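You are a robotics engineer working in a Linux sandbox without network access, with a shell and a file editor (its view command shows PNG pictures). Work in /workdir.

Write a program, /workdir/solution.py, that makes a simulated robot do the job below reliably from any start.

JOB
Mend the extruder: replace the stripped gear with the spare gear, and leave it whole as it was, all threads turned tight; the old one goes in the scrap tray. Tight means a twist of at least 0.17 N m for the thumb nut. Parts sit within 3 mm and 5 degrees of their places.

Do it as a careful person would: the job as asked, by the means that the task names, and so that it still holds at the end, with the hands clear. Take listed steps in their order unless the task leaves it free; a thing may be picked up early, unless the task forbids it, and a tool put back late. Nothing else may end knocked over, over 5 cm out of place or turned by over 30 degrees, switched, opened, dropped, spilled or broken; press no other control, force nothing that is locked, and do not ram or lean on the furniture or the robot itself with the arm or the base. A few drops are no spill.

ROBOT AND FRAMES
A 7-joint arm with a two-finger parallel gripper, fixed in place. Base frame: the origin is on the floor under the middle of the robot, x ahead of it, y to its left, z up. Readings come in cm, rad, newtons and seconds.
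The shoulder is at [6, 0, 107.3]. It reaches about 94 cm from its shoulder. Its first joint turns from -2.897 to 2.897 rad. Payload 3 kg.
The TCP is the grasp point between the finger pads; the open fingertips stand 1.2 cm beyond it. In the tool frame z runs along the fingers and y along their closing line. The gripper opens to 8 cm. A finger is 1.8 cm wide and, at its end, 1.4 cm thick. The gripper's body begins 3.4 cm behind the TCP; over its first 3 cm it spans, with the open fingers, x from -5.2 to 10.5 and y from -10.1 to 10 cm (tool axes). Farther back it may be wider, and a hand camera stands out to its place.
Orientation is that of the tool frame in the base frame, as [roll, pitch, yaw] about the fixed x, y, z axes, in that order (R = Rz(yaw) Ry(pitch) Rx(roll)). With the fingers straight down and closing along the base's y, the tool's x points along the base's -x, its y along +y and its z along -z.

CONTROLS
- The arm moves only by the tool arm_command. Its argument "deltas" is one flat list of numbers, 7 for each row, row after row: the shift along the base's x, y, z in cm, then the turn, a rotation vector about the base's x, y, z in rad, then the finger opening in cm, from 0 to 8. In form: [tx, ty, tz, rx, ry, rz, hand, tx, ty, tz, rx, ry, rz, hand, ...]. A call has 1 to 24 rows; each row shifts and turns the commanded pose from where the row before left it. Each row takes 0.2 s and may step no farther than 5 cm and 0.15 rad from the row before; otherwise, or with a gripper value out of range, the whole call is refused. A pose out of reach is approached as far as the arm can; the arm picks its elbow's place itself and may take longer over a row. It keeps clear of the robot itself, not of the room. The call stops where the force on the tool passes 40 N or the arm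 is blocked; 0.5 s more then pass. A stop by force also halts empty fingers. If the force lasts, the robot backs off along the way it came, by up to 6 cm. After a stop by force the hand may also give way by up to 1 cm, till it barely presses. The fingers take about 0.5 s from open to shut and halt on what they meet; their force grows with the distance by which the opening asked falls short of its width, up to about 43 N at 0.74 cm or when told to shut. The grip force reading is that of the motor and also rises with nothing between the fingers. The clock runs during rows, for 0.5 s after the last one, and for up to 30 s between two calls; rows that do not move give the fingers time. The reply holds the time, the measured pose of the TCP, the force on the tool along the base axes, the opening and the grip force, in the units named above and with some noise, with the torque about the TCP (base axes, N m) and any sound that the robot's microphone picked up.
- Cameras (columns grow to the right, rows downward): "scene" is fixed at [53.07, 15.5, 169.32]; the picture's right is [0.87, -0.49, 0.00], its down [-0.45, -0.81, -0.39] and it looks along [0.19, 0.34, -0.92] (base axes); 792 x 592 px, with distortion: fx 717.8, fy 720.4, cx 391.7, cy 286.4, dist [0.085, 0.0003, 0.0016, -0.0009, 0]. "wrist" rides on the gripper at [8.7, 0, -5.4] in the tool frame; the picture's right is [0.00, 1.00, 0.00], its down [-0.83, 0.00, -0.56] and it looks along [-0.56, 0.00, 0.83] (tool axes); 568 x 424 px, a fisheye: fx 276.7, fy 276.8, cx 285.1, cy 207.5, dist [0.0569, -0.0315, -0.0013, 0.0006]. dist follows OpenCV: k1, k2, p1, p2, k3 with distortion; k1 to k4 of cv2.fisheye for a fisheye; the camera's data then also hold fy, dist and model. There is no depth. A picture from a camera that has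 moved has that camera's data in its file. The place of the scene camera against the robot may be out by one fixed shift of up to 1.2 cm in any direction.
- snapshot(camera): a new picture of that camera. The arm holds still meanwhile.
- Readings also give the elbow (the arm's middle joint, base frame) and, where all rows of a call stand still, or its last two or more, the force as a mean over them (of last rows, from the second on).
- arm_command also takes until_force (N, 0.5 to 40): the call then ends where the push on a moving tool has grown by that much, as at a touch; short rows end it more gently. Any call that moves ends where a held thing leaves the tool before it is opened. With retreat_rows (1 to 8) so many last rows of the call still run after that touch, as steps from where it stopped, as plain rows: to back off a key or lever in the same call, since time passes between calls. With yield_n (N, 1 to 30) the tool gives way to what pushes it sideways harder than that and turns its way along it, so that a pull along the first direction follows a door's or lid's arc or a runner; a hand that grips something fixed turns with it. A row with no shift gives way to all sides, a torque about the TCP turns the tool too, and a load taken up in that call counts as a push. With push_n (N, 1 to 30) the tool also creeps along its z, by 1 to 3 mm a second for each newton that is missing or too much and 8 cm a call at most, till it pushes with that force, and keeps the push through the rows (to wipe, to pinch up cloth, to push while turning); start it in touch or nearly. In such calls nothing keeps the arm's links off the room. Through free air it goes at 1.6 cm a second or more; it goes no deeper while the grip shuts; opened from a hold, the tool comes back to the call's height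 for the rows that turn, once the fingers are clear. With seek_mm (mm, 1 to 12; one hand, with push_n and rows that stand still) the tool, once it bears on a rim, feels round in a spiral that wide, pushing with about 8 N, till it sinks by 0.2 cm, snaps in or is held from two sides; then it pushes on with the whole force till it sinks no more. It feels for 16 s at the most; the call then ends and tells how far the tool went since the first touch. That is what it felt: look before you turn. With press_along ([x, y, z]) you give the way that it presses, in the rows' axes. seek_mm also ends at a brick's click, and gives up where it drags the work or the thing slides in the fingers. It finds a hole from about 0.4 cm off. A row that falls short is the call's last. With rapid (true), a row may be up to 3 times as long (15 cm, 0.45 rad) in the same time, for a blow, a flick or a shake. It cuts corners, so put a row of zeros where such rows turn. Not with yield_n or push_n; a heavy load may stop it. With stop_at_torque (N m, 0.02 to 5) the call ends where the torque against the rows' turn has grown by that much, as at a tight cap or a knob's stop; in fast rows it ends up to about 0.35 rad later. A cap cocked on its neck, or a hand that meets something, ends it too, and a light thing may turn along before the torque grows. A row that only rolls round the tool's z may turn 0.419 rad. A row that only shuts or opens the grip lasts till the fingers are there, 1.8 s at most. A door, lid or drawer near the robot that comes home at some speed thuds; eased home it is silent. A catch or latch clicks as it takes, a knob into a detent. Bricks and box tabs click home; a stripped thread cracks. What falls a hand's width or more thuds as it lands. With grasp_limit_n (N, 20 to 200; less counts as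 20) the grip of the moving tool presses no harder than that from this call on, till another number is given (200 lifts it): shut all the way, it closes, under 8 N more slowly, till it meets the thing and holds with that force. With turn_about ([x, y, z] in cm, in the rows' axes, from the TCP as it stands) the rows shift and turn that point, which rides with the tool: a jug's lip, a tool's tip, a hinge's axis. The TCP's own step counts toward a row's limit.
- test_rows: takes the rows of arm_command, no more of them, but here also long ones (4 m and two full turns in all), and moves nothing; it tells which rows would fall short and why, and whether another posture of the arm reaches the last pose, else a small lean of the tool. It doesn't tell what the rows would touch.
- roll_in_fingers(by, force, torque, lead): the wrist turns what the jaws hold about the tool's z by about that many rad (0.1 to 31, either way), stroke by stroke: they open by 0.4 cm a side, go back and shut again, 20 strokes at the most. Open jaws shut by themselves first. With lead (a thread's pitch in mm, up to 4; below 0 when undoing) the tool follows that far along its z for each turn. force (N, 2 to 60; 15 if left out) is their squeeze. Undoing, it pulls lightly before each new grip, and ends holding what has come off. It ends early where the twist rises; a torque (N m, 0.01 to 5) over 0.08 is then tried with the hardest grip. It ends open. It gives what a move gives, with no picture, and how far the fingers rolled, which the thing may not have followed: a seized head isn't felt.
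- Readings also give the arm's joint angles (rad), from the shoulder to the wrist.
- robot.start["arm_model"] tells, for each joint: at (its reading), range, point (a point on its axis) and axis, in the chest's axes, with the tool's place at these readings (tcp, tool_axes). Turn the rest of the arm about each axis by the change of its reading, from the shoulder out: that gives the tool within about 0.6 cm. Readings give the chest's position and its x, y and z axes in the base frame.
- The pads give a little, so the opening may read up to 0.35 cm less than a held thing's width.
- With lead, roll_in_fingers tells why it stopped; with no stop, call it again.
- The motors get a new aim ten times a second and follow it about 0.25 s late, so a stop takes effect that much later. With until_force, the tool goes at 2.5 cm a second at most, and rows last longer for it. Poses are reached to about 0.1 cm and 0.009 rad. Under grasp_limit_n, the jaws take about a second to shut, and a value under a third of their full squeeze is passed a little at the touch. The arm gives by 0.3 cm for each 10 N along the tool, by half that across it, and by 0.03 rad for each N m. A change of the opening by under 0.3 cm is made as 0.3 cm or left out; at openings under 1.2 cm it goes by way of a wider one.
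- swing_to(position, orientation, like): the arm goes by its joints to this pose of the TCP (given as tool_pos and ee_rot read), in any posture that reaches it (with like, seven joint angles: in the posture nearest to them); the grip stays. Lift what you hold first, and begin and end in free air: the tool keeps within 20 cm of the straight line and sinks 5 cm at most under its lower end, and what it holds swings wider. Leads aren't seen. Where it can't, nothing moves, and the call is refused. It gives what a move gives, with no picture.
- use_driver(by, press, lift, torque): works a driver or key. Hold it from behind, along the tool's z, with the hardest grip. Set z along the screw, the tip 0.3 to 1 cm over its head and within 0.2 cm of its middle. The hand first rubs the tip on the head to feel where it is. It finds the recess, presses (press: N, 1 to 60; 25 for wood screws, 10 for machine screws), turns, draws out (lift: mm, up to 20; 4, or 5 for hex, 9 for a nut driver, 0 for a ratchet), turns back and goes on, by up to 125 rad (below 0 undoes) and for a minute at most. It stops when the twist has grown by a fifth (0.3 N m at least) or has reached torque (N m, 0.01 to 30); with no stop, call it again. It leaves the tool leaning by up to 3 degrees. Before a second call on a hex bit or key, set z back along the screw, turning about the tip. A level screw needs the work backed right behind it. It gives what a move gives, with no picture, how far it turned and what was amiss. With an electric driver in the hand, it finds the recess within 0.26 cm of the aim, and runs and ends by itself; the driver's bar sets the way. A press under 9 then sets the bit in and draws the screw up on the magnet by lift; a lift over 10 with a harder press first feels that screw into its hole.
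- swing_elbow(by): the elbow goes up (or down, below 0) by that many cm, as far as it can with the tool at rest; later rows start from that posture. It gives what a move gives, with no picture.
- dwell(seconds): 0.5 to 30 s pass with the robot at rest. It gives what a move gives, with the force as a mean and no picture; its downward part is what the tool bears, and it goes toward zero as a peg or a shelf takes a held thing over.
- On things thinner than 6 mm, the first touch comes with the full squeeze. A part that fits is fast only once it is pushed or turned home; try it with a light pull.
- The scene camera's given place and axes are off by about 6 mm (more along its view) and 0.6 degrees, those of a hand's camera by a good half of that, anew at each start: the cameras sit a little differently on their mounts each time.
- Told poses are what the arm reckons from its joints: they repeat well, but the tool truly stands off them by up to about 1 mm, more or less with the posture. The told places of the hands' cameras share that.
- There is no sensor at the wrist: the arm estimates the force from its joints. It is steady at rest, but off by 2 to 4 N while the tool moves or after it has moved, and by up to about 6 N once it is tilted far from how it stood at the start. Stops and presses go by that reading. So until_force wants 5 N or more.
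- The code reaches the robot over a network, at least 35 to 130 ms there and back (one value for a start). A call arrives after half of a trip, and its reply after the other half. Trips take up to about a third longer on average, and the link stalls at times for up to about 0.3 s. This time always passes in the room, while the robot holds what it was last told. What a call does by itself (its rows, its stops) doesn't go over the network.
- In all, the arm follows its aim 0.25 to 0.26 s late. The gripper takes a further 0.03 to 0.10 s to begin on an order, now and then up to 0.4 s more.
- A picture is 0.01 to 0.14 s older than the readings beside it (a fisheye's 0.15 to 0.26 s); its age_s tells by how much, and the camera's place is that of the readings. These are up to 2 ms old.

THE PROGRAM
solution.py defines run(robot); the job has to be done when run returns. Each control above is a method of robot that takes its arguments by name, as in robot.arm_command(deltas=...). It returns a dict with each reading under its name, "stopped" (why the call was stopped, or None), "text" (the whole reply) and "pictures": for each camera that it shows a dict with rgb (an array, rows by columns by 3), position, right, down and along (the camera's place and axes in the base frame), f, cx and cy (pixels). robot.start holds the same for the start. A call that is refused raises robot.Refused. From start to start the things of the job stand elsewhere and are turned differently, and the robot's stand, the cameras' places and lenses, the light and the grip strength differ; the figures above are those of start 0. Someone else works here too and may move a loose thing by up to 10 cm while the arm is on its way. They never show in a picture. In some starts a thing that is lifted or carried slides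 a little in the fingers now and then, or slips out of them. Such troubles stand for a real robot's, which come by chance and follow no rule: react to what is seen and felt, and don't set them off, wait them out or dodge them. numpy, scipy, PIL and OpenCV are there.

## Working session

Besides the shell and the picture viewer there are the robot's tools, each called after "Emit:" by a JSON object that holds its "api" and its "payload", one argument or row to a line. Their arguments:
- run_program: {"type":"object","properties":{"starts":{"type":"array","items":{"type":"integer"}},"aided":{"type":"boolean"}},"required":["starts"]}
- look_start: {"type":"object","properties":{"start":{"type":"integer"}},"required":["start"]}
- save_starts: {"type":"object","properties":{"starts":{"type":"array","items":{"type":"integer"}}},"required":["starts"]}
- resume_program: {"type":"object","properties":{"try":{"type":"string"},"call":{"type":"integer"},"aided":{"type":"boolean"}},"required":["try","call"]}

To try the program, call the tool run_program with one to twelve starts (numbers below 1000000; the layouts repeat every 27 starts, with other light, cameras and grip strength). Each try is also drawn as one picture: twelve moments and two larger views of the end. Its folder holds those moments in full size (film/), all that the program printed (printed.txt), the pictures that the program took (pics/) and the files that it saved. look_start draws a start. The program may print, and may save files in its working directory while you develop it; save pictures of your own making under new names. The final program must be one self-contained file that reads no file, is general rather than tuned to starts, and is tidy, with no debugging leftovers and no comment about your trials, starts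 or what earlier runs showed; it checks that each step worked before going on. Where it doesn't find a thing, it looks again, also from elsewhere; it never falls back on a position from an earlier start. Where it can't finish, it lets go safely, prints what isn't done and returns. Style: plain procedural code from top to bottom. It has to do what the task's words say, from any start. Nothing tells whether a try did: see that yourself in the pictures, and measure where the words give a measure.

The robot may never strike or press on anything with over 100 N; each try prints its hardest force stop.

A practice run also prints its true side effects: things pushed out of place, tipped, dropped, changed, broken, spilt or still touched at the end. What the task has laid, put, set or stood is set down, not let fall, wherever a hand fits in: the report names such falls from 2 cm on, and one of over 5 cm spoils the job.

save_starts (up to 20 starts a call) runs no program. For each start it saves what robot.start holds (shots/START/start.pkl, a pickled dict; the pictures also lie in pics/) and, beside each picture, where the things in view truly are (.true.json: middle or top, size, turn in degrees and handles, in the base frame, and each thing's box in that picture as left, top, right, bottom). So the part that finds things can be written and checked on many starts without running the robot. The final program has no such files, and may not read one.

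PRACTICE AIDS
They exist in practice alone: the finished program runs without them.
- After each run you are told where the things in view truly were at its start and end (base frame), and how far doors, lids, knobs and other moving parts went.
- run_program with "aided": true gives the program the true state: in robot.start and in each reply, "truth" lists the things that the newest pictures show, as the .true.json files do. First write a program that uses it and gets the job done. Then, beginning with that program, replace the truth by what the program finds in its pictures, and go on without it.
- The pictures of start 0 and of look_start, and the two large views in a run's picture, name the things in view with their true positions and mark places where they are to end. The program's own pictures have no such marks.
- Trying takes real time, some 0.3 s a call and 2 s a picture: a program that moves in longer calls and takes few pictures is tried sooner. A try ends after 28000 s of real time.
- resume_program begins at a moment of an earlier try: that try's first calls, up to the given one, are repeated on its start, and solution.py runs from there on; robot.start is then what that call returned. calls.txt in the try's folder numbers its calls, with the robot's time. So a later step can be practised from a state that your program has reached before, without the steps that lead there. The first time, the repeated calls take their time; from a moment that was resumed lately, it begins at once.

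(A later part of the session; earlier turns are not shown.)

```bash
cd /workdir && ls && wc -l src/*.py && cat src/a_head.py src/b_pictures.py src/c_models.py
```

```text
__pycache__
build.sh
dev
pics
runs
shots
solution.py
src
src_v0
src_v1
src_v2
src_v3
src_v4
src_v5
src_v6
src_v7
src_v8
start0
summ.py
   53 src/a_head.py
  132 src/b_pictures.py
  267 src/c_models.py
  156 src/d_motion.py
  244 src/e_bench.py
  135 src/f_finding.py
  249 src/g_handling.py
  243 src/h_fallen.py
  114 src/z_run.py
 1593 total
"""Mend the extruder: take it apart, scrap the stripped gear, build it up again with the spare.

Lengths are in cm, angles in rad, places in the robot's base frame. A pose is (x, y, z, yaw).
A heading is the direction in which the hand camera faces while the fingers point down.
"""
import cv2
import numpy as np
from scipy import ndimage
from scipy.spatial.transform import Rotation

TABLE = 76.0
SHOULDER = np.array([6.0, 0.0])
PLATE = 5.6                    # top of the stand's yellow plate over the table
TRAY_FLOOR = 0.4
CARRY = 91.0                   # at this height of the TCP a held part clears the extruder
UP = np.array([0.0, 0.0, 1.0])

state = {}


class Trouble(Exception):
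    """The job cannot go on."""


class Mishap(Exception):
    """A step went wrong and has to be done again."""


def unit(angle):
    return np.array([np.cos(angle), np.sin(angle)])


def wrap(angle, period=2 * np.pi):
    return (angle + period / 2) % period - period / 2


def turned(points, angle):
    c, s = np.cos(angle), np.sin(angle)
    return np.asarray(points, float) @ np.array([[c, s], [-s, c]])


def bearing_of(xy):
    xy = np.asarray(xy)
    return np.arctan2(xy[..., 1] - SHOULDER[1], xy[..., 0] - SHOULDER[0])


def radius_of(xy):
    return np.linalg.norm(np.asarray(xy)[..., :2] - SHOULDER, axis=-1)


def polar(radius, bearing, z):
    return np.array([*(SHOULDER + radius * unit(bearing)), z])


# ---------------------------------------------------------------- pictures

def make_view(picture, opening=None):
    """A picture with its colours taken relative to the wood, and a mask of its usable pixels."""
    view = dict(picture)
    view["axes"] = np.array([picture["right"], picture["down"], picture["along"]], float)
    view["position"] = np.array(picture["position"], float)
    logs = np.log(cv2.GaussianBlur(picture["rgb"].astype(np.float32), (0, 0), 0.7) + 8)
    tint = np.dstack([logs[..., 0] - logs[..., 1], logs[..., 1] - logs[..., 2], logs.mean(-1)])
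    woody = (abs(tint[..., 0] - 0.22) < 0.2) & (abs(tint[..., 1] - 0.3) < 0.22) & (tint[..., 2] > 3.6)
    view["tint"] = tint - np.median(tint[woody] if woody.any() else tint.reshape(-1, 3), axis=0)
    red, green, blue = np.moveaxis(picture["rgb"].astype(np.float32), -1, 0)
    view["channels"] = np.dstack([(red + green + blue) / 3, 1.5 * (red - green), 1.5 * (green - blue)])
    view["usable"] = np.ones(tint.shape[:2], np.uint8)
    view["backdrop"] = np.zeros(3 * np.array(tint.shape[:2]), np.uint8)
    if picture["model"] == "fisheye":
        mask_hand(view, opening)
    return view


def lens(view, q):
    """Pixels of points that are given in the camera's own frame."""
    k = view["dist"]
    if view["model"] == "fisheye":
        r = np.hypot(q[..., 0], q[..., 1]) + 1e-9
        angle = np.minimum(np.arctan2(r, q[..., 2]), 1.5)
        a2 = angle * angle
        scale = angle * (1 + a2 * (k[0] + a2 * (k[1] + a2 * (k[2] + a2 * k[3])))) / r
        x, y = q[..., 0] * scale, q[..., 1] * scale
    else:
        depth = np.maximum(q[..., 2], 1.0)
        x, y = np.clip(q[..., 0] / depth, -1.2, 1.2), np.clip(q[..., 1] / depth, -1.2, 1.2)
        r2 = x * x + y * y
        scale = 1 + r2 * (k[0] + r2 * (k[1] + r2 * k[4]))
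        x, y = (x * scale + 2 * k[2] * x * y + k[3] * (r2 + 2 * x * x),
                y * scale + k[2] * (r2 + 2 * y * y) + 2 * k[3] * x * y)
    return np.stack([view["f"] * x + view["cx"], view["fy"] * y + view["cy"]], -1)


def camera_pose(view, mount=None):
    """The camera's place and axes; the hand camera's are corrected by the error of its mount."""
    if view["model"] != "fisheye":
        return view["position"], view["axes"]
    mount = state["mount"] if mount is None else mount
    return (view["position"] + mount[:3] @ view["axes"],
            Rotation.from_rotvec(mount[3:]).as_matrix() @ view["axes"])


def project(view, points, mount=None):
    position, axes = camera_pose(view, mount)
    return lens(view, (np.asarray(points, float) - position) @ axes.T)


def mask_hand(view, opening):
    """Take the fingers, the gripper's body and the dark corners out of the usable pixels."""
    rows, columns = np.indices(view["usable"].shape)
    off_axis = np.hypot(columns - view["cx"], rows - view["cy"]) / view["f"]
    view["usable"][off_axis > 1.04] = 0
    hand = [[(x, y, -3.7) for x in (-9, 4.1) for y in (side, side + 1)] for side in range(-14, 14)]
    for side in (-1, 1):
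        pad = [(x, side * (opening / 2 + y), z) for x in (-1.1, 1.1) for y in (-0.1, 1.7) for z in (-1.3, 1.4)]
        link = [(x, side * (opening / 2 + y), z) for x in (-1.4, 1.4)
                for y, z in ((0.9, -0.6), (1.8, 0.4), (4.9, -2.0), (5.2, -4.0), (1.2, -4.0))]
        hand += [pad, link]
    for corners in hand:
        q = (np.array(corners) - state["camera place"]) @ state["camera axes"].T - state["mount"][:3]
        cv2.fillConvexPoly(view["usable"], cv2.convexHull(lens(view, q).astype(np.int32)), 0)


def likeness(view, colour):
    """How much each pixel looks like a colour, from 0 to 1."""
    if colour not in view:
        warm, yellow, light = np.moveaxis(view["tint"], -1, 0)
        limits = {
            "wood": [(0.1 - abs(warm - 0.02)) / 0.03, (0.17 - abs(yellow - 0.04)) / 0.05, (light + 0.95) / 0.2],
            "yellow": [(yellow - 0.3) / 0.2, (0.08 - warm) / 0.08],
            "red": [(warm - 0.45) / 0.3, (0.15 - yellow) / 0.2],
            "black": [(-0.7 - light) / 0.3, (0.1 - yellow) / 0.15, (0.15 - warm) / 0.15],
            "white": [(-0.2 - warm - yellow) / 0.1, (warm + 0.32) / 0.08, (light + 0.25) / 0.3],
            "blue": [(-0.6 - warm - yellow) / 0.3],
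            "brass": [(yellow - 0.12) / 0.12, (0.35 - warm) / 0.1],
            "steel": [(-0.1 - warm - yellow) / 0.15, (0.9 + warm + yellow) / 0.2],
            "brown": [(warm - 0.05) / 0.06, (0.55 - warm) / 0.1, (0.25 - yellow) / 0.1, (-0.3 - light) / 0.25],
        }[colour]
        view[colour] = np.clip(np.min(limits, axis=0), 0, 1).astype(np.float32)
    return view[colour]


def plan_view(view, image, grid, z):
    """An image laid out on a level grid of places at height z, and where it could be seen."""
    pixels = project(view, np.dstack([grid, np.full(grid.shape[:2], z)])).astype(np.float32)
    seen = cv2.remap(view["usable"], pixels[..., 0], pixels[..., 1], cv2.INTER_NEAREST)
    return cv2.remap(image, pixels[..., 0], pixels[..., 1], cv2.INTER_LINEAR), seen.astype(np.float32)


def colour_map(views, colour, grid, z):
    """The mean likeness to a colour, over the views that show each place."""
    maps = [plan_view(view, likeness(view, colour), grid, z) for view in views]
    return sum(value * seen for value, seen in maps) / np.maximum(sum(seen for _, seen in maps), 1)


def make_grid(centre, half, cell):
    steps = np.arange(-round(half / cell), round(half / cell) + 1) * cell
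    return np.dstack(np.meshgrid(centre[0] + steps, centre[1] + steps))


def mean_within(values, stencil):
    return cv2.filter2D(values, -1, (stencil / stencil.sum()).astype(np.float32), borderType=cv2.BORDER_CONSTANT)


def smoothed(image, weight, sigma):
    """An image blurred over its weighted pixels alone."""
    blurred = cv2.GaussianBlur(image * weight, (0, 0), sigma).reshape(image.shape)
    return blurred / (cv2.GaussianBlur(weight, (0, 0), sigma).reshape(weight.shape) + 1e-6)


def spot(views, colour, z, half_size, rounding, centre, reach):
    """Rough poses of patches of a colour with that outline at that height, each with a score, the best first."""
    cell = 0.4
    grid = make_grid(centre, reach, cell)
    found = colour_map(views, colour, grid, TABLE + z)
    yaws = np.radians(np.arange(0, 180, 5)) if max(half_size) > rounding else [0.0]
    scores = []
    for yaw in yaws:
        local = abs(turned(make_grid((0, 0), np.hypot(*half_size) + 2.5, cell), -yaw))
        outside = np.linalg.norm(np.maximum(local - half_size + rounding, 0), axis=-1) - rounding
        scores.append(mean_within(found, outside < 0) - 1.5 * mean_within(found, abs(outside - 1.4) < 0.8))
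    best, turn = np.max(scores, 0), np.argmax(scores, 0)
    peaks = np.argwhere((best == ndimage.maximum_filter(best, 11)) & (best > 0.15))
    spots = [(np.array([*grid[row, column], TABLE, yaws[turn[row, column]]]), best[row, column]) for row, column in peaks]
    return sorted(spots, key=lambda found: -found[1])[:4]

# ---------------------------------------------------------------- the shapes of the things
# A shape is a list of upright prisms: (outline, low, high, name of the top, name of the side).

def disc(radius, at=(0, 0), corners=24):
    return at + radius * unit(np.arange(corners) * 2 * np.pi / corners).T


def slab(half_x, half_y, rounding, at=(0, 0)):
    """A rectangle with round corners; its sides have many points, as the fisheye bends them."""
    points = []
    for quarter, (a, b) in enumerate([(half_x, half_y), (half_y, half_x)] * 2):
        side = np.c_[np.full(9, a), np.linspace(rounding - b, b - rounding, 9)]
        corner = (a - rounding, b - rounding) + rounding * unit(np.linspace(0, np.pi / 2, 6)[1:-1]).T
        points.append(turned(np.vstack([side, corner]), quarter * np.pi / 2))
    return np.vstack(points) + at


def wheel(teeth, first=0.0):
    """A gear's outline; its first tooth lies so many pitches from the x axis."""
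    pitch_radius = 0.075 * teeth
    flank = [(-0.18, -0.14), (0.0, -0.11), (0.15, -0.04), (0.15, 0.04), (0.0, 0.11), (-0.18, 0.14)]
    return np.array([(pitch_radius + out) * unit((k + first) * 2 * np.pi / teeth + across / pitch_radius)
                     for k in range(teeth) for out, across in flank])


def mark(outline, z, name):
    return outline, z, z, name, name


def placed(shape, pose):
    return [(turned(outline, pose[3]) + pose[:2], low + pose[2], high + pose[2], top, side)
            for outline, low, high, top, side in shape]


def gear_shape(colour):
    return [(wheel(28, 0.5), 0, 1.0, colour, colour + " side"), (wheel(12), 1.0, 2.0, colour + " top", colour + " flank"),
            mark(disc(0.24), 0, "bore"), mark(disc(0.24), 2.0, "bore")]


def stand_shape():
    shape = [(slab(8.5, 5.0, 0.8), 0, 0.8, "base", "base side"),
             (slab(7.8, 3.6, 0.62), 5.15, PLATE, "plate", "plate side"),
             (disc(0.2, (-0.79, 0), 12), PLATE, 9.8, "post", "axle"),
             (disc(0.3, (2.53, 0), 12), PLATE, 9.8, "post", "axle")]
    for x in (-1, 1):
        shape += [(disc(0.58, (6.4 * x, 0), 6), PLATE, 9.1, "post", "post side"),
                  (disc(0.3, (6.4 * x, 0), 12), 9.1, 11.0, "post", "stud"),
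                  (slab(0.57, 1.1, 0.05, (3.38, 2.4 * x)), PLATE, 6.47, "plate", "guide"),
                  (slab(0.35, 0.5, 0.05, (3.38, 4.0 * x)), 5.75, 6.35, "fitting", "fitting")]
        for y in (-1, 1):
            screw, ring = (7.0 * x, 2.8 * y), (-3.81 + 1.55 * x, 1.55 * y)
            shape += [(disc(0.5, screw, 8), 0.8, 5.1, "leg", "leg"),
                      (disc(0.29, screw, 12), PLATE, 5.74, "screw", "screw side"),
                      mark(disc(0.13, screw, 12), 5.74, "socket"),
                      mark(disc(0.23, ring, 12), PLATE, "ring"), mark(disc(0.14, ring, 12), PLATE, "plate")]
    return shape


NUT = [(disc(0.85), 0, 0.4, "collar", "collar side"), (disc(1.18), 0.4, 1.4, "nut", "nut side"),
       mark(disc(0.37), 0, "bore"), mark(disc(0.37), 1.4, "bore")]
SHAPES = {
    "stand": stand_shape(),
    "tray": [(slab(4.5, 5.0, 0.7), 0, 2.5, "rim", "tray side"), mark(slab(4.15, 4.65, 0.4), 2.5, "inside")],
    "pinion": [(wheel(12), 0, 1.0, "pinion", "pinion side"), (disc(0.65), 1.0, 1.9, "pinion", "pinion side")],
    "first nut": NUT,
    "second nut": NUT,
    "cover": [(slab(7.6, 1.5, 1.0), 0, 0.8, "cover", "cover side"), mark(disc(0.78, (-3.81, 0)), 0.8, "window")],
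    "spacer": [(disc(0.7), 0, 1.4, "spacer", "spacer side"), mark(disc(0.26), 1.4, "bore")],
    "bearing": [(disc(1.1), 0, 0.9, "steel", "steel side"), mark(disc(0.88), 0.9, "seal"),
                mark(disc(0.58), 0.9, "steel"), mark(disc(0.38), 0.9, "bore")],
    "drive gear": [(disc(0.72), 0, 1.0, "hob", "hob side"), (wheel(32, 0.5), 1.0, 2.0, "drive", "drive side"),
                   (disc(0.8), 2.0, 2.5, "drive", "drive side"), mark(disc(0.36), 0, "bore"), mark(disc(0.36), 2.5, "bore")],
    "stripped gear": gear_shape("brown"),
    "spare gear": gear_shape("white"),
}

FACES = {face: number + 1 for number, face in enumerate(
    sorted({face for shape in SHAPES.values() for prism in shape for face in prism[3:]}))}

# Where each part sits: along the stand, and its foot over the table.
SEATS = {"pinion": (-3.81, PLATE), "stripped gear": (-0.79, PLATE), "spare gear": (-0.79, PLATE),
         "drive gear": (2.53, PLATE), "spacer": (-0.79, 7.6), "bearing": (2.53, 8.1), "cover": (0.0, 9.1),
         "first nut": (-6.4, 9.9), "second nut": (6.4, 9.9)}

# How each thing shows from afar: a colour, the height of that, and its outline's half size and rounding.
PATCHES = {"stand": ("yellow", PLATE, (7.8, 3.6), 0.6), "tray": ("red", 1.5, (4.5, 5.0), 0.7),
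           "first nut": ("brass", 0.9, (1.2, 1.2), 1.2), "second nut": ("brass", 0.9, (1.2, 1.2), 1.2),
           "cover": ("black", 0.6, (7.6, 1.5), 1.0), "spacer": ("blue", 0.8, (0.8, 0.8), 0.8),
           "bearing": ("steel", 0.8, (1.1, 1.1), 1.1), "drive gear": ("red", 1.6, (2.4, 2.4), 2.4),
           "stripped gear": ("brown", 1.0, (2.1, 2.1), 2.1), "spare gear": ("white", 1.0, (2.1, 2.1), 2.1)}

# The turn after which a thing is the same again, and the steps in which its turn is sought. Round things have none.
TURNS = {"stand": (2 * np.pi, np.pi), "tray": (np.pi, np.pi / 2), "cover": (2 * np.pi, np.pi),
         "drive gear": (np.pi / 16, np.pi / 64), "stripped gear": (np.pi / 2, np.pi / 60),
         "spare gear": (np.pi / 2, np.pi / 60)}

# How each part is held: the TCP over its foot, its width between the pads, and the opening to clear it.
GRIPS = {"first nut": (1.55, 2.3, 3.6), "second nut": (1.55, 2.3, 3.6), "cover": (1.35, 2.95, 4.4),
         "spacer": (1.4, 1.35, 3.0), "bearing": (1.35, 2.13, 3.6), "drive gear": (2.5, 5.03, 6.4),
         "stripped gear": (2.4, 2.0, 3.2), "spare gear": (2.4, 2.0, 3.4)}


def shape_of(name, without=None):
    """A thing's shape as it is now: the stand comes with the parts that sit on it."""
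    shape = SHAPES[name]
    if name == "stand":
        for part, turn in state["fitted"].items():
            if part != without:
                shape = shape + placed(SHAPES[part], (SEATS[part][0], 0, SEATS[part][1], turn))
    return shape


def seat_of(name):
    x, y, _, yaw = state["at"]["stand"]
    return np.array([*((x, y) + SEATS[name][0] * unit(yaw)), TABLE + SEATS[name][1]])


# ---------------------------------------------------------------- fitting shapes to pictures

def frame(pose):
    matrix = np.eye(4)
    matrix[:3, :3], matrix[:3, 3] = Rotation.from_euler("z", pose[3]).as_matrix(), pose[:3]
    return matrix


def nudge(twist, pivot):
    """The matrix of a shift and a turn about a pivot."""
    matrix = np.eye(4)
    matrix[:3, :3] = Rotation.from_rotvec(twist[3:]).as_matrix()
    matrix[:3, 3] = twist[:3] + pivot - matrix[:3, :3] @ pivot
    return matrix


def seen_from(view, matrix, mount=None):
    """From a thing's own frame to that of a view's camera."""
    position, axes = camera_pose(view, mount)
    return np.vstack([np.c_[axes, -axes @ position], (0, 0, 0, 1)]) @ matrix


def corners_of(shape, matrix):
    corners = np.vstack([np.c_[prism[0], np.full(len(prism[0]), z)] for prism in shape for z in prism[1:3]])
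    return corners @ matrix[:3, :3].T + matrix[:3, 3]


def paint(view, shape, relative, window=None, scale=1):
    """Which of the FACES each point of a window shows (0 for none), at so many points a pixel."""
    left, top, right, bottom = window or (0, 0, *view["usable"].shape[::-1])
    canvas = np.zeros(((bottom - top) * scale, (right - left) * scale), np.uint8)
    if not shape:
        return canvas
    eye = np.linalg.inv(relative)[2, 3]
    shape = sorted(shape, key=lambda prism: -max(eye - prism[2], prism[1] - eye))
    pixels = (lens(view, corners_of(shape, relative)) - (left, top) + 0.5) * scale - 0.5
    rims = np.split(np.round(pixels * 16).astype(np.int32), np.cumsum([len(prism[0]) for prism in shape for _ in "lh"]))
    for (_, low, high, face, side), lower, upper in zip(shape, rims[::2], rims[1::2]):
        if high > low:
            for quad in np.stack([upper, np.roll(upper, 1, 0), np.roll(lower, 1, 0), lower], 1):
                cv2.fillConvexPoly(canvas, quad, FACES[side], cv2.LINE_8, 4)
        if not low < eye < high:
            cv2.fillPoly(canvas, [upper if eye > low else lower], FACES[face], cv2.LINE_8, 4)
    return canvas


def among_others(view, name, z):
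    """A view made ready for a thing at a height: the other things are its backdrop, or hide it if they are higher."""
    others = {other: pose for other, pose in state["at"].items() if other != name}
    if state["held"] not in (None, name):
        others[state["held"]] = held_pose(view)
    prisms = [prism for other, pose in others.items() for prism in placed(shape_of(other, name), pose)]
    relative = seen_from(view, np.eye(4))
    hidden = cv2.dilate(paint(view, [prism for prism in prisms if prism[1] > z], relative), np.ones((9, 9)))
    backdrop = paint(view, [prism for prism in prisms if prism[1] <= z], relative, None, 3)
    channels = np.dstack([view["channels"], 100 * likeness(view, PATCHES[name][0])]) if name in SEATS else view["channels"]
    return dict(view, usable=view["usable"] * (hidden == 0), backdrop=backdrop, channels=channels)


def compare(view, shape, relative, blur, pivot=None, ways=()):
    """Paint a shape over the view's backdrop, colour the faces to suit the picture, and compare the edges of both.

    Returns the share of the edges left over by the backdrop that the shape explains, and the normal equations
    for the given ones of the six ways in which it can be nudged.
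    """
    corners, limit = corners_of(shape, relative), np.array(view["usable"].shape[::-1])
    pixels = lens(view, corners)
    low = np.clip(pixels.min(0) - 4 * blur - 4, 0, limit - 8).astype(int)
    window = left, top, right, bottom = *low, *np.clip(pixels.max(0) + 4 * blur + 4, low + 8, limit).astype(int)
    size, scale = (right - left, bottom - top), 1 if blur > 3 else 3
    usable = view["usable"][top:bottom, left:right, None].astype(np.float32)
    backdrop = view["backdrop"][3 * top:3 * bottom, 3 * left:3 * right]
    backdrop = backdrop if scale == 3 else backdrop[1::3, 1::3]

    def shrunk(image):
        return cv2.resize(image.astype(np.float32), size, interpolation=cv2.INTER_AREA)

    def edges(image, softness):
        return (smoothed(image, usable, np.hypot(blur, softness)) - smoothed(image, usable, 3 * blur))[near]

    def painted(twist):
        canvas = paint(view, shape, relative @ nudge(twist, pivot), window, scale)
        return np.where(canvas, canvas, backdrop)

    def coloured(canvas):
        shown = np.nonzero(np.bincount(canvas[::2, ::2].ravel()))[0]
        faces = edges(np.dstack([shrunk(canvas == face) for face in shown]), 0.8)
        palette, weight = np.zeros((len(FACES) + 1, seen.shape[1]), np.float32), 1
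        for _ in range(3):
            palette[shown] = np.linalg.solve(faces.T @ (weight * faces) + 0.05 * np.eye(len(shown)), faces.T @ (weight * seen))
            error = seen - faces @ palette[shown]
            spread = (error ** 2).sum(-1, keepdims=True)
            weight = 1 / (1 + spread / (4 * spread.mean()))
        return palette, error, weight

    canvas = paint(view, shape, relative, window, scale)
    near = (cv2.GaussianBlur(shrunk(canvas > 0), (0, 0), 1.5 * blur) > 0.03) & (usable[..., 0] > 0)
    if near.sum() < 30:
        return 0.0, np.zeros((6, 6)), np.zeros(6)
    seen = edges(view["channels"][top:bottom, left:right], 0)
    palette, error, weight = coloured(np.where(canvas, canvas, backdrop))
    slopes = np.zeros((6, *error.shape))
    for k in ways:
        step = 0.6 * blur * np.linalg.norm(corners.mean(0)) / view["f"]
        step /= 1 if k < 3 else np.linalg.norm(corners.std(0))
        ahead, behind = (shrunk(palette[painted(np.eye(6)[k] * way)]) for way in (step, -step))
        slopes[k] = edges(ahead - behind, 0.8) / (2 * step)
    weighted = (slopes * weight).reshape(6, -1) / ((error ** 2).sum(-1).mean() * 20 * blur ** 2)
    share = 1 - (error ** 2).sum() / (coloured(backdrop)[1] ** 2).sum()
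    return share, weighted @ slopes.reshape(6, -1).T, weighted @ error.ravel()


def fit(views, shape, relative_of, guess, doubt, blurs):
    """The values for which the shape, at relative_of(view, values), suits the views best; and how well it suits each.

    Doubt is how far off each value's guess may be; a value without doubt stays.
    """
    guess, doubt = np.array(guess, float), np.array(doubt, float)
    values, pivot = guess.copy(), corners_of(shape, np.eye(4)).mean(0)
    for blur in blurs:
        normal, pull, shares = np.eye(len(values)), (guess - values) / np.maximum(doubt, 1e-9), []
        for view in views:
            relative = relative_of(view, values)
            moves = [np.linalg.solve(relative, relative_of(view, values + 0.001 * way)) for way in np.diag(doubt)]
            twists = 1000 * np.array([[*(move[:3] @ (*pivot, 1) - pivot), *Rotation.from_matrix(move[:3, :3]).as_rotvec()]
                                      for move in moves])
            share, firmness, push = compare(view, shape, relative, blur, pivot, np.nonzero(abs(twists).max(0) > 1e-4)[0])
            normal, pull, shares = normal + twists @ firmness @ twists.T, pull + twists @ push, shares + [share]
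        values += 1.3 * doubt * np.linalg.solve(normal, pull)
    return values, np.array(shares)


def fit_pose(views, name, guess, blurs):
    """The pose of a thing that rests at a known height, and the share of its edges that this explains."""
    pose, shares = fit(views, shape_of(name), lambda view, pose: seen_from(view, frame(pose)),
                       guess, [1, 1, 0, 0.2 * (name in TURNS)], blurs)
    return pose, shares.max()


def poses_round(pose, half, step):
    return [np.array([*place, *pose[2:]]) for place in make_grid(pose, half, step).reshape(-1, 2)]


def best_pose(views, name, poses, blur):
    """Of several poses for a thing, the one that suits the views best."""
    shape = shape_of(name)
    shares = [sum(compare(view, shape, seen_from(view, frame(pose)), blur)[0] for view in views) for pose in poses]
    return np.array(poses[np.argmax(shares)])
```

```bash
cd /workdir && cat src/d_motion.py src/e_bench.py
```

```text
# ---------------------------------------------------------------- moving the arm

def tool_axes(heading, lean=0.0):
    """Fingers down and the camera facing along the heading; a lean tips the fingers forward."""
    return Rotation.from_euler("yz", [-lean, heading]).as_matrix() @ np.diag([-1.0, 1.0, -1.0])


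def wrist_turn(heading, places):
    """How far a heading turns the wrist's last joint from the middle of its range."""
    return wrap(heading - bearing_of(places) - np.pi / 4)


def within_reach(places, heading, lean):
    along = tool_axes(heading, lean)[:, 2]
    outward = (places - (*SHOULDER, 0)) * (1, 1, 0)
    outward = outward - (outward @ along)[..., None] * along
    wrist = places - 21.4 * along - 8.8 * outward / np.linalg.norm(outward, axis=-1, keepdims=True)
    return ((np.linalg.norm(wrist - (*SHOULDER, 107.3), axis=-1) < 70.8) & (radius_of(places) > 38)
            & (abs(wrist_turn(heading, places)) < 2.6))


def take_reading(reply):
    state["reading"] = reply
    state["tcp"] = np.array(reply["tool_pos"], float)
    state["tcp axes"] = Rotation.from_euler("xyz", reply["ee_rot"]).as_matrix()
    return reply


def heading_of(axes):
    return np.arctan2(-axes[0, 1], axes[1, 1])


def aim_from_reading():
    """Take the measured pose for the commanded one, as the robot does after a stop."""
    axes = state["tcp axes"]
    state["aim"], state["aim axes"], state["heading"] = state["tcp"].copy(), axes, heading_of(axes)
    state["lean"] = np.arctan2(axes[:2, 2] @ unit(state["heading"]), -axes[2, 2])


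def line(place=None, heading=None, lean=None, opening=None, step=4.0, turn=0.135, rest=0):
    """Waypoints from the commanded pose straight to another, and so many more that rest there."""
    place = state["aim"] if place is None else place
    heading = state["heading"] if heading is None else heading
    swing = (wrist_turn(heading, place) - wrist_turn(state["heading"], state["aim"])
             + wrap(bearing_of(place) - bearing_of(state["aim"])))
    begin = np.array([*state["aim"], state["heading"], state["lean"]])
    way = np.array([*(place - state["aim"]), swing, 0 if lean is None else lean - state["lean"]])
    count = int(np.ceil(max(np.linalg.norm(way[:3]) / step, np.linalg.norm(way[3:]) / turn, 1)))
    poses = [begin + way * min(k / count, 1) for k in range(1, count + rest + 1)]
    return [(pose[:3], pose[3], pose[4], state["opening"] if opening is None else opening) for pose in poses]


def has_slipped():
    return state["held"] and state["reading"]["grip_width"] < state["least width"]


def follow(waypoints, **options):
    """Run one row for each (place, heading, lean, opening). Returns why it was stopped, if it was."""
    for first in range(0, len(waypoints), 24):
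        begin, rows = state["aim"], []
        for place, heading, lean, opening in waypoints[first:first + 24]:
            shift = np.round(place - state["aim"], 2)
            turn = np.round(Rotation.from_matrix(tool_axes(heading, lean) @ state["aim axes"].T).as_rotvec(), 3)
            rows += [*shift, *turn, opening]
            state["aim"] = state["aim"] + shift
            state["aim axes"] = Rotation.from_rotvec(turn).as_matrix() @ state["aim axes"]
            state.update(heading=heading, lean=lean, opening=opening)
        try:
            reply = take_reading(state["robot"].arm_command(deltas=[float(value) for value in rows], **options))
        except state["robot"].Refused as refusal:
            aim_from_reading()
            raise Mishap(f"a move was refused: {refusal}")
        stopped = reply["stopped"] or next((key for key in reply if key.startswith("out of reach")), None)
        if stopped:
            way = state["aim"] - begin
            if "row's line" in stopped and way @ way > 1e-4:
                state["aim"] = begin + way * ((state["tcp"] - begin) @ way) / (way @ way)
            else:
                aim_from_reading()
        if has_slipped():
            raise Mishap(f"the {state['held']} slipped from the fingers")
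        if stopped:
            return stopped
    return None


def move(place=None, heading=None, lean=None, opening=None, **pace):
    """A move through free air."""
    stopped = follow(line(place, heading, lean, opening, **pace))
    if stopped:
        raise Mishap("the arm was stopped: " + stopped)


def settle(place, heading, lean):
    """Go to a pose nearby, and make up for what the arm falls short of it."""
    move(place, heading, lean, step=1.0, rest=2)
    aim_from_reading()
    move(place, heading, lean, rest=2)


def feel_to(z, force=8.0, step=0.5):
    """Go straight up or down to a height. Returns whether something was in the way."""
    return bool(follow(line(np.array([*state["aim"][:2], z]), step=step), until_force=force))


def set_grip(opening, force=25):
    follow(line(opening=opening), grasp_limit_n=force)


def rise():
    if state["aim"][2] < CARRY - 0.3:
        move(np.array([*state["aim"][:2], CARRY]), step=2.5)


def travel(place, heading, lean, opening):
    """Up, across, and with care down to a pose."""
    far = np.linalg.norm(place[:2] - state["aim"][:2]) > 1.5 or abs(wrap(heading - state["heading"])) > 0.3
    step = 1.6 if state["held"] else 4.0
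    if far:
        rise()
    level = max(place[2], min(state["aim"][2], CARRY))
    if far and (state["held"] or max(abs(lean), abs(state["lean"])) > 0.1):
        move(np.array([*turning_place(state["aim"][:2], place[:2], lean), level]), step=step)
        move(None, heading, lean)
    move(np.array([*place[:2], level]), heading, lean, opening, step=step, rest=2)
    if state["aim"][2] > place[2] + 0.3 and feel_to(place[2]):
        raise Mishap("something is in the hand's way")
    settle(place, heading, lean)


def look():
    view = make_view(state["robot"].snapshot(camera="wrist")["pictures"]["wrist"], state["reading"]["grip_width"])
    view["hand"] = np.array([*state["tcp"], heading_of(state["tcp axes"])])
    return view


def unfold(bearing):
    """Face along a bearing, high over the bench, with the wrist unwound and the elbow up.

    An arm that is caught behind the mast on the robot's stand goes round that, and in over the shoulder.
    """
    robot, place, wrist = state["robot"], polar(50, bearing, 106), state["reading"]["joint angles"][6]
    follow([(state["aim"], state["heading"] + turn, state["lean"], 8.0) for turn in np.linspace(0, wrist, 24)])
    way = [*(place - state["aim"]).tolist(), 0, 0, 0, 8.0]
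    if bearing_of(state["aim"]) > 1.9 and "would fall short" in robot.test_rows(deltas=way):
        for radius, side, z in ((48, 2.35, 112), (48, 2.7, 112), (42, 3.05, 118), (10, 3.1, 138), (10, 2, 138), (12, 1, 138)):
            follow(line(polar(radius, side, z), side))
    follow(line(place, bearing, 0.0))
    try:
        take_reading(robot.swing_to(
            position=place.tolist(), orientation=Rotation.from_matrix(tool_axes(bearing)).as_euler("xyz").tolist(),
            like=[float(bearing), 0, 0, 2.1, 0, 1.0, 0]))
        aim_from_reading()
    except robot.Refused:
        move(place, bearing, 0.0)

# ---------------------------------------------------------------- the bench

CELL = 0.5                     # of the bench's maps


def find_table_edge(views, centre):
    """The table's front edge as (normal, distance), or None.

    The floor is wooden as well, but only on the table do the views agree about the grain.
    """
    grid = make_grid(centre, 45, 0.25)
    grains, weights = [], []
    for view in views:
        tint, seen = plan_view(view, view["tint"] * np.float32([4, 4, 1]), grid, TABLE)
        wood = plan_view(view, likeness(view, "wood"), grid, TABLE)[0] > 0.1
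        weights.append(cv2.erode(seen * wood, np.ones((5, 5)))[..., None])
        grains.append(smoothed(tint, weights[-1], 1.5) - smoothed(tint, weights[-1], 8))
    grains, weights = np.array(grains), np.array(weights)
    count = weights.sum(0)
    squares = ((grains - (grains * weights).sum(0) / np.maximum(count, 1)) ** 2 * weights).sum(0)
    known = count[..., 0] >= 2
    discord = np.log(np.clip((squares / np.maximum(count - 1, 1)).sum(-1)[known], 1e-4, 5e-3))
    best = (0.0, None)
    for angle in bearing_of(centre) + np.radians(np.arange(-85, 85, 0.5)):
        depth = grid[known] @ unit(angle)
        slot = ((depth - depth.min()) / 0.25).astype(int)
        before = np.cumsum(np.bincount(slot))
        excess = np.cumsum(np.bincount(slot, discord - discord.mean()))
        split = excess / np.sqrt(before * (len(slot) - before) + 1) / discord.std()
        if split.max() > best[0]:
            best = (split.max(), (unit(angle), depth.min() + 0.25 * split.argmax()))
    return best[1] if best[0] > 0.4 else None


def carve_heights(views, grid):
    """How high things may stand at each place: all is empty through which some view sees wood."""
    woods = [cv2.morphologyEx((likeness(view, "wood") > 0.4) * view["usable"], cv2.MORPH_OPEN, np.ones((6, 6)))
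             for view in views]
    standing = np.ones(grid.shape[:2], bool)
    heights = np.zeros(grid.shape[:2])
    for z in np.arange(0.0, 18.0, 1.0):
        standing &= sum(plan_view(view, wood, grid, TABLE + z)[0] for view, wood in zip(views, woods)) == 0
        heights[standing] = z + 1
    return heights


def map_bench(views, centre):
    """Note how high things stand round a place, and how far each place lies from the table's edge."""
    grid = make_grid(centre, 50, CELL)
    heights = carve_heights(views, grid)
    leaning_back = 7 + 2 * CELL * ndimage.distance_transform_edt(heights > 0)
    state.update(grid=grid, heights=np.minimum(heights, leaning_back))
    state["edge"] = find_table_edge(views, centre) or state["edge"]
    for name, pose in state["at"].items():
        clear_map(name, pose)


def cells(points):
    """The column and the row of the bench's maps for each point."""
    steps = np.round((points[..., :2] - state["grid"][0, 0]) / CELL).astype(np.int32)
    return np.clip(steps, 0, len(state["grid"]) - 1)


def heights_of(shape):
    heights = np.zeros_like(state["heights"])
    for outline, _, high, top, _ in sorted(shape, key=lambda prism: prism[2]):
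        cv2.fillPoly(heights, [cells(outline)], TRAY_FLOOR if top == "inside" else high - TABLE)
        cv2.polylines(heights, [cells(outline)], True, high - TABLE)
    return heights


def clear_map(name, pose):
    """Take what the survey made of a thing off the map, as its own shape stands in for that."""
    distance = CELL * ndimage.distance_transform_edt(heights_of(placed(shape_of(name), pose)) == 0)
    state["heights"][distance <= (3.0 if name == "stand" else 1.5)] = 0


def note(name, pose):
    state["at"][name] = np.array(pose)
    clear_map(name, pose)


def free_room(without=None, booked=(), headroom=0.7, tallest=np.inf):
    """For each level over the table and each place, the distance sideways to whatever comes near that level."""
    shapes = [placed(shape_of(name), pose) for name, pose in state["at"].items() if name != without]
    heights = np.max([np.minimum(state["heights"], tallest), *map(heights_of, [*shapes, *booked])], axis=0)
    taken = [heights > max(level - headroom, 0) for level in np.arange(0, 16, CELL)]
    distance = ndimage.distance_transform_edt
    return CELL * np.array([distance(~mask) - distance(mask) for mask in taken])


def hand_points(heading, lean, opening):
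    """The corners of the hand, from the TCP."""
    fingers = [(x, side * (opening / 2 + y), z) for side in (-1, 1) for x in (-0.9, 0.9)
               for y, z in ((0, 1.2), (1.4, 1.2), (2.6, -0.5), (4.0, -1.8))]
    body = [(x, y, -3.4) for x in (-4.1, -2, 0, 2, 4.1) for y in np.linspace(-10.1, 10.1, 11)]
    stalk = [(x, y, -3.4) for x in (-5.2, 6.3, 8.4, 10.5) for y in (-2.5, 0, 2.5)]
    wrist = [(5 * x, 5 * y, z) for x, y in ((-1, 0), (1, 0), (0, -1), (0, 1)) for z in (-8, -13, -18, -23)]
    return np.array(fingers + body + stalk + wrist) @ tool_axes(heading, lean).T


def lowest_height(lean):
    """How low the TCP can go before some part of the hand meets the table."""
    points = hand_points(0, lean, 0)
    return TABLE + np.max(0.1 + 0.04 * np.hypot(points[:, 0], points[:, 2]) - points[:, 2])


def clearance(room, places, heading, lean, opening):
    """How far the hand stays from everything, with the TCP at each of these places."""
    points = places[..., None, :] + hand_points(heading, lean, opening)
    columns, rows = np.moveaxis(cells(points), -1, 0)
    levels = np.floor((points[..., 2] - TABLE) / CELL).astype(int)
    return np.where(levels < 0, -5, room[np.clip(levels, 0, len(room) - 1), rows, columns]).min(-1)


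def grip_offset(name, heading, lean):
    """From a part's foot to the TCP that holds it."""
    fingertips = GRIPS[name][0] - 1.2 + 0.9 * abs(np.sin(lean))
    return fingertips * UP - 1.2 * tool_axes(heading, lean)[:, 2]


def holds_of(name):
    """The turns of the hand against a part in which it can be held; on a gear, each pad meets two teeth."""
    if name in ("stripped gear", "spare gear"):
        return np.radians([quarter + side for quarter in range(0, 360, 90) for side in (-15, 15)])
    return np.arange(0, 2 * np.pi - 0.01, {"cover": np.pi}.get(name, np.pi / 16))


def seat_heading(name, hold):
    """The heading, along the stand, in which a part so held is turned as it belongs."""
    stand = state["at"]["stand"]
    half_turn = np.pi * (abs(wrist_turn(stand[3], stand)) > np.pi / 2)
    return stand[3] + half_turn + (wrap(hold - half_turn, TURNS[name][0]) if name in TURNS else 0)


def plan_grip(name):
    """The place, heading and lean for taking a part from the table; upright, unless it lies too far for that."""
    pose, room, best = state["at"][name], free_room(name), (0.4, None)
    for lean in (0.0, -0.3, 0.25, -0.45, -0.6):
        for hold in holds_of(name):
            heading = pose[3] + hold
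            place = pose[:3] + grip_offset(name, heading, lean)
            seatable = lean or abs(wrist_turn(seat_heading(name, hold), seat_of(name))) < 2.7
            if within_reach(place, heading, lean) and seatable:
                free = min(clearance(room, place, heading, lean, GRIPS[name][2]), 2.5)
                score = free + 1 - 0.1 * abs(wrap(heading - state["heading"]))
                if free > 0.4 and score > best[0]:
                    best = (score, (place, heading, lean))
        if best[1]:
            return best[1]
    return None


def risk_at(room, points):
    """How much each place lies over other things or near the table's edge."""
    columns, rows = np.moveaxis(cells(points), -1, 0)
    inland = points @ state["edge"][0] - state["edge"][1]
    return np.clip(1 - room[0, rows, columns] / 2.5, 0, 1) + np.clip(1 - inland / 5, 0, 2)


def risk_of_ways(room, begin, ends):
    points = begin + np.linspace(0, 1, 16)[:, None, None] * (ends - begin)
    return risk_at(room, points).mean(0) * np.linalg.norm(ends - begin, axis=1)


def turning_place(begin, end, lean):
    """A place over bare table by way of which the hand goes from one place to another, and where it turns."""
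    room, spots = free_room(), make_grid((begin + end) / 2, 15, 1.0).reshape(-1, 2)
    limit = 79 if max(abs(lean), abs(state["lean"])) < 0.1 else 70
    spots = spots[(radius_of(spots) < limit) & (radius_of(spots) > 42)]
    costs = sum(risk_of_ways(room, place, spots) + 0.25 * np.linalg.norm(spots - place, axis=1) for place in (begin, end))
    return spots[np.argmin(costs + 6 * risk_at(room, spots))]


def best_parking(name, shift, lean, booked, thrifty):
    """The place and heading for setting a part down on bare table, or None.

    It is near the stand and far from the edge and from other things; to be thrifty, it is at the end of the reach.
    A salvaged part may have to be gripped from any side, so it gets a wide berth from all that is tall.
    """
    room, seat, best = free_room(booked=booked), seat_of(name), (-np.inf, None)
    spots = make_grid(seat, 40, 1.0).reshape(-1, 2)
    costs = 0.5 * np.linalg.norm(spots - seat[:2], axis=1) + 1.2 * risk_of_ways(room, seat[:2], spots)
    outline = np.vstack([prism[0] for prism in SHAPES[name]])
    outline = outline[::1 + len(outline) // 80] + (shift, 0)
    for heading in np.arange(0, 2 * np.pi, np.pi / 12):
        places = np.c_[spots, np.full(len(spots), TABLE)] + grip_offset(name, heading, lean)
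        places[:, 2] = np.maximum(places[:, 2], lowest_height(lean))
        near = within_reach(places, heading, lean) & (radius_of(places) < 78.5 + 1.2 * np.sin(lean))
        places = places[near]
        rim = places[:, None, :2] + turned(outline, heading)
        columns, rows = np.moveaxis(cells(rim), -1, 0)
        free = np.min([room[0, rows, columns].min(-1),
                       *(clearance(room, places, heading, way, GRIPS[name][2]) for way in {lean, 0.0})], axis=0)
        inland = ((rim + places[:, None, :2]) / 2 @ state["edge"][0]).min(-1) - state["edge"][1]
        score = (6 * np.minimum(free, 2.5) + 1.5 * np.minimum(inland, 9) - 1.5 * abs(wrist_turn(heading, places))
                 - costs[near] - 2 * np.maximum(radius_of(places) - 75, 0))
        if state["fallen"] is not None and name == state["held"]:
            score += 3 * np.minimum(room[(8, *cells(places).T[::-1])], 12)
        if thrifty:
            score = 0.1 * score + radius_of(rim).mean(-1) - 2 * free
        score[(free < 1.0) | (inland < 0)] = -np.inf
        if len(score) and score.max() > best[0]:
            best = (score.max(), (places[score.argmax()], heading))
    return best[1]


def plan_parking(name, lean, shift=0.0):
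    """Where to set the held part down, so that there is room for the spare's grip and for the parts yet to come off.

    The shift is how far the part's middle is ahead of the fingers.
    """
    fingers = [mark(slab(0.9, 4.6, 0.1), 0.1, "fingers")]
    spare = "spare gear" in state["at"] and plan_grip("spare gear")
    by_size = ("cover", "drive gear", "spare gear", "stripped gear", "first nut", "second nut", "bearing", "spacer")
    to_come = state["fitted"].keys() - {"stripped gear"} if "stripped gear" in state["fitted"] else ()
    for thrifty, others in ((False, to_come), (True, to_come), (True, ())):
        booked, plans = [placed(fingers, (*spare[0][:2], TABLE, spare[1]))] if spare and others else [], {}
        for part in by_size:
            if part == name or part in others:
                plans[part] = best_parking(part, *((shift, lean) if part == name else (0.0, 0.0)), booked, thrifty)
                if plans[part] is None:
                    break
                booked.append(placed(SHAPES[part] + fingers, (*plans[part][0][:2], TABLE, plans[part][1])))
        else:
            return plans[name]
    return None


def plan_scrapping():
    """The place and heading for letting the stripped gear go in the tray, as low as the hand fits in."""
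    tray, room, best = state["at"]["tray"], free_room("tray"), (-np.inf, None)
    spots = tray[:2] + turned(make_grid((0, 0), 0.8, 0.8).reshape(-1, 2), tray[3])
    for gap in (0.0, 0.5, 1.0):
        places = np.c_[spots, np.full(len(spots), TABLE + TRAY_FLOOR + GRIPS["stripped gear"][0] + gap)]
        for heading in tray[3] + np.arange(0, 2 * np.pi, np.pi / 12):
            score = (np.minimum(clearance(room, places, heading, 0.0, 3.0), 2.5) - 1.2 * gap
                     - 0.4 * np.linalg.norm(spots - tray[:2], axis=1) - 0.1 * abs(wrap(heading - state["heading"])))
            score[~within_reach(places, heading, 0.0)] = -np.inf
            if score.max() > best[0]:
                best = (score.max(), (places[score.argmax()], heading))
    return best[1]
```

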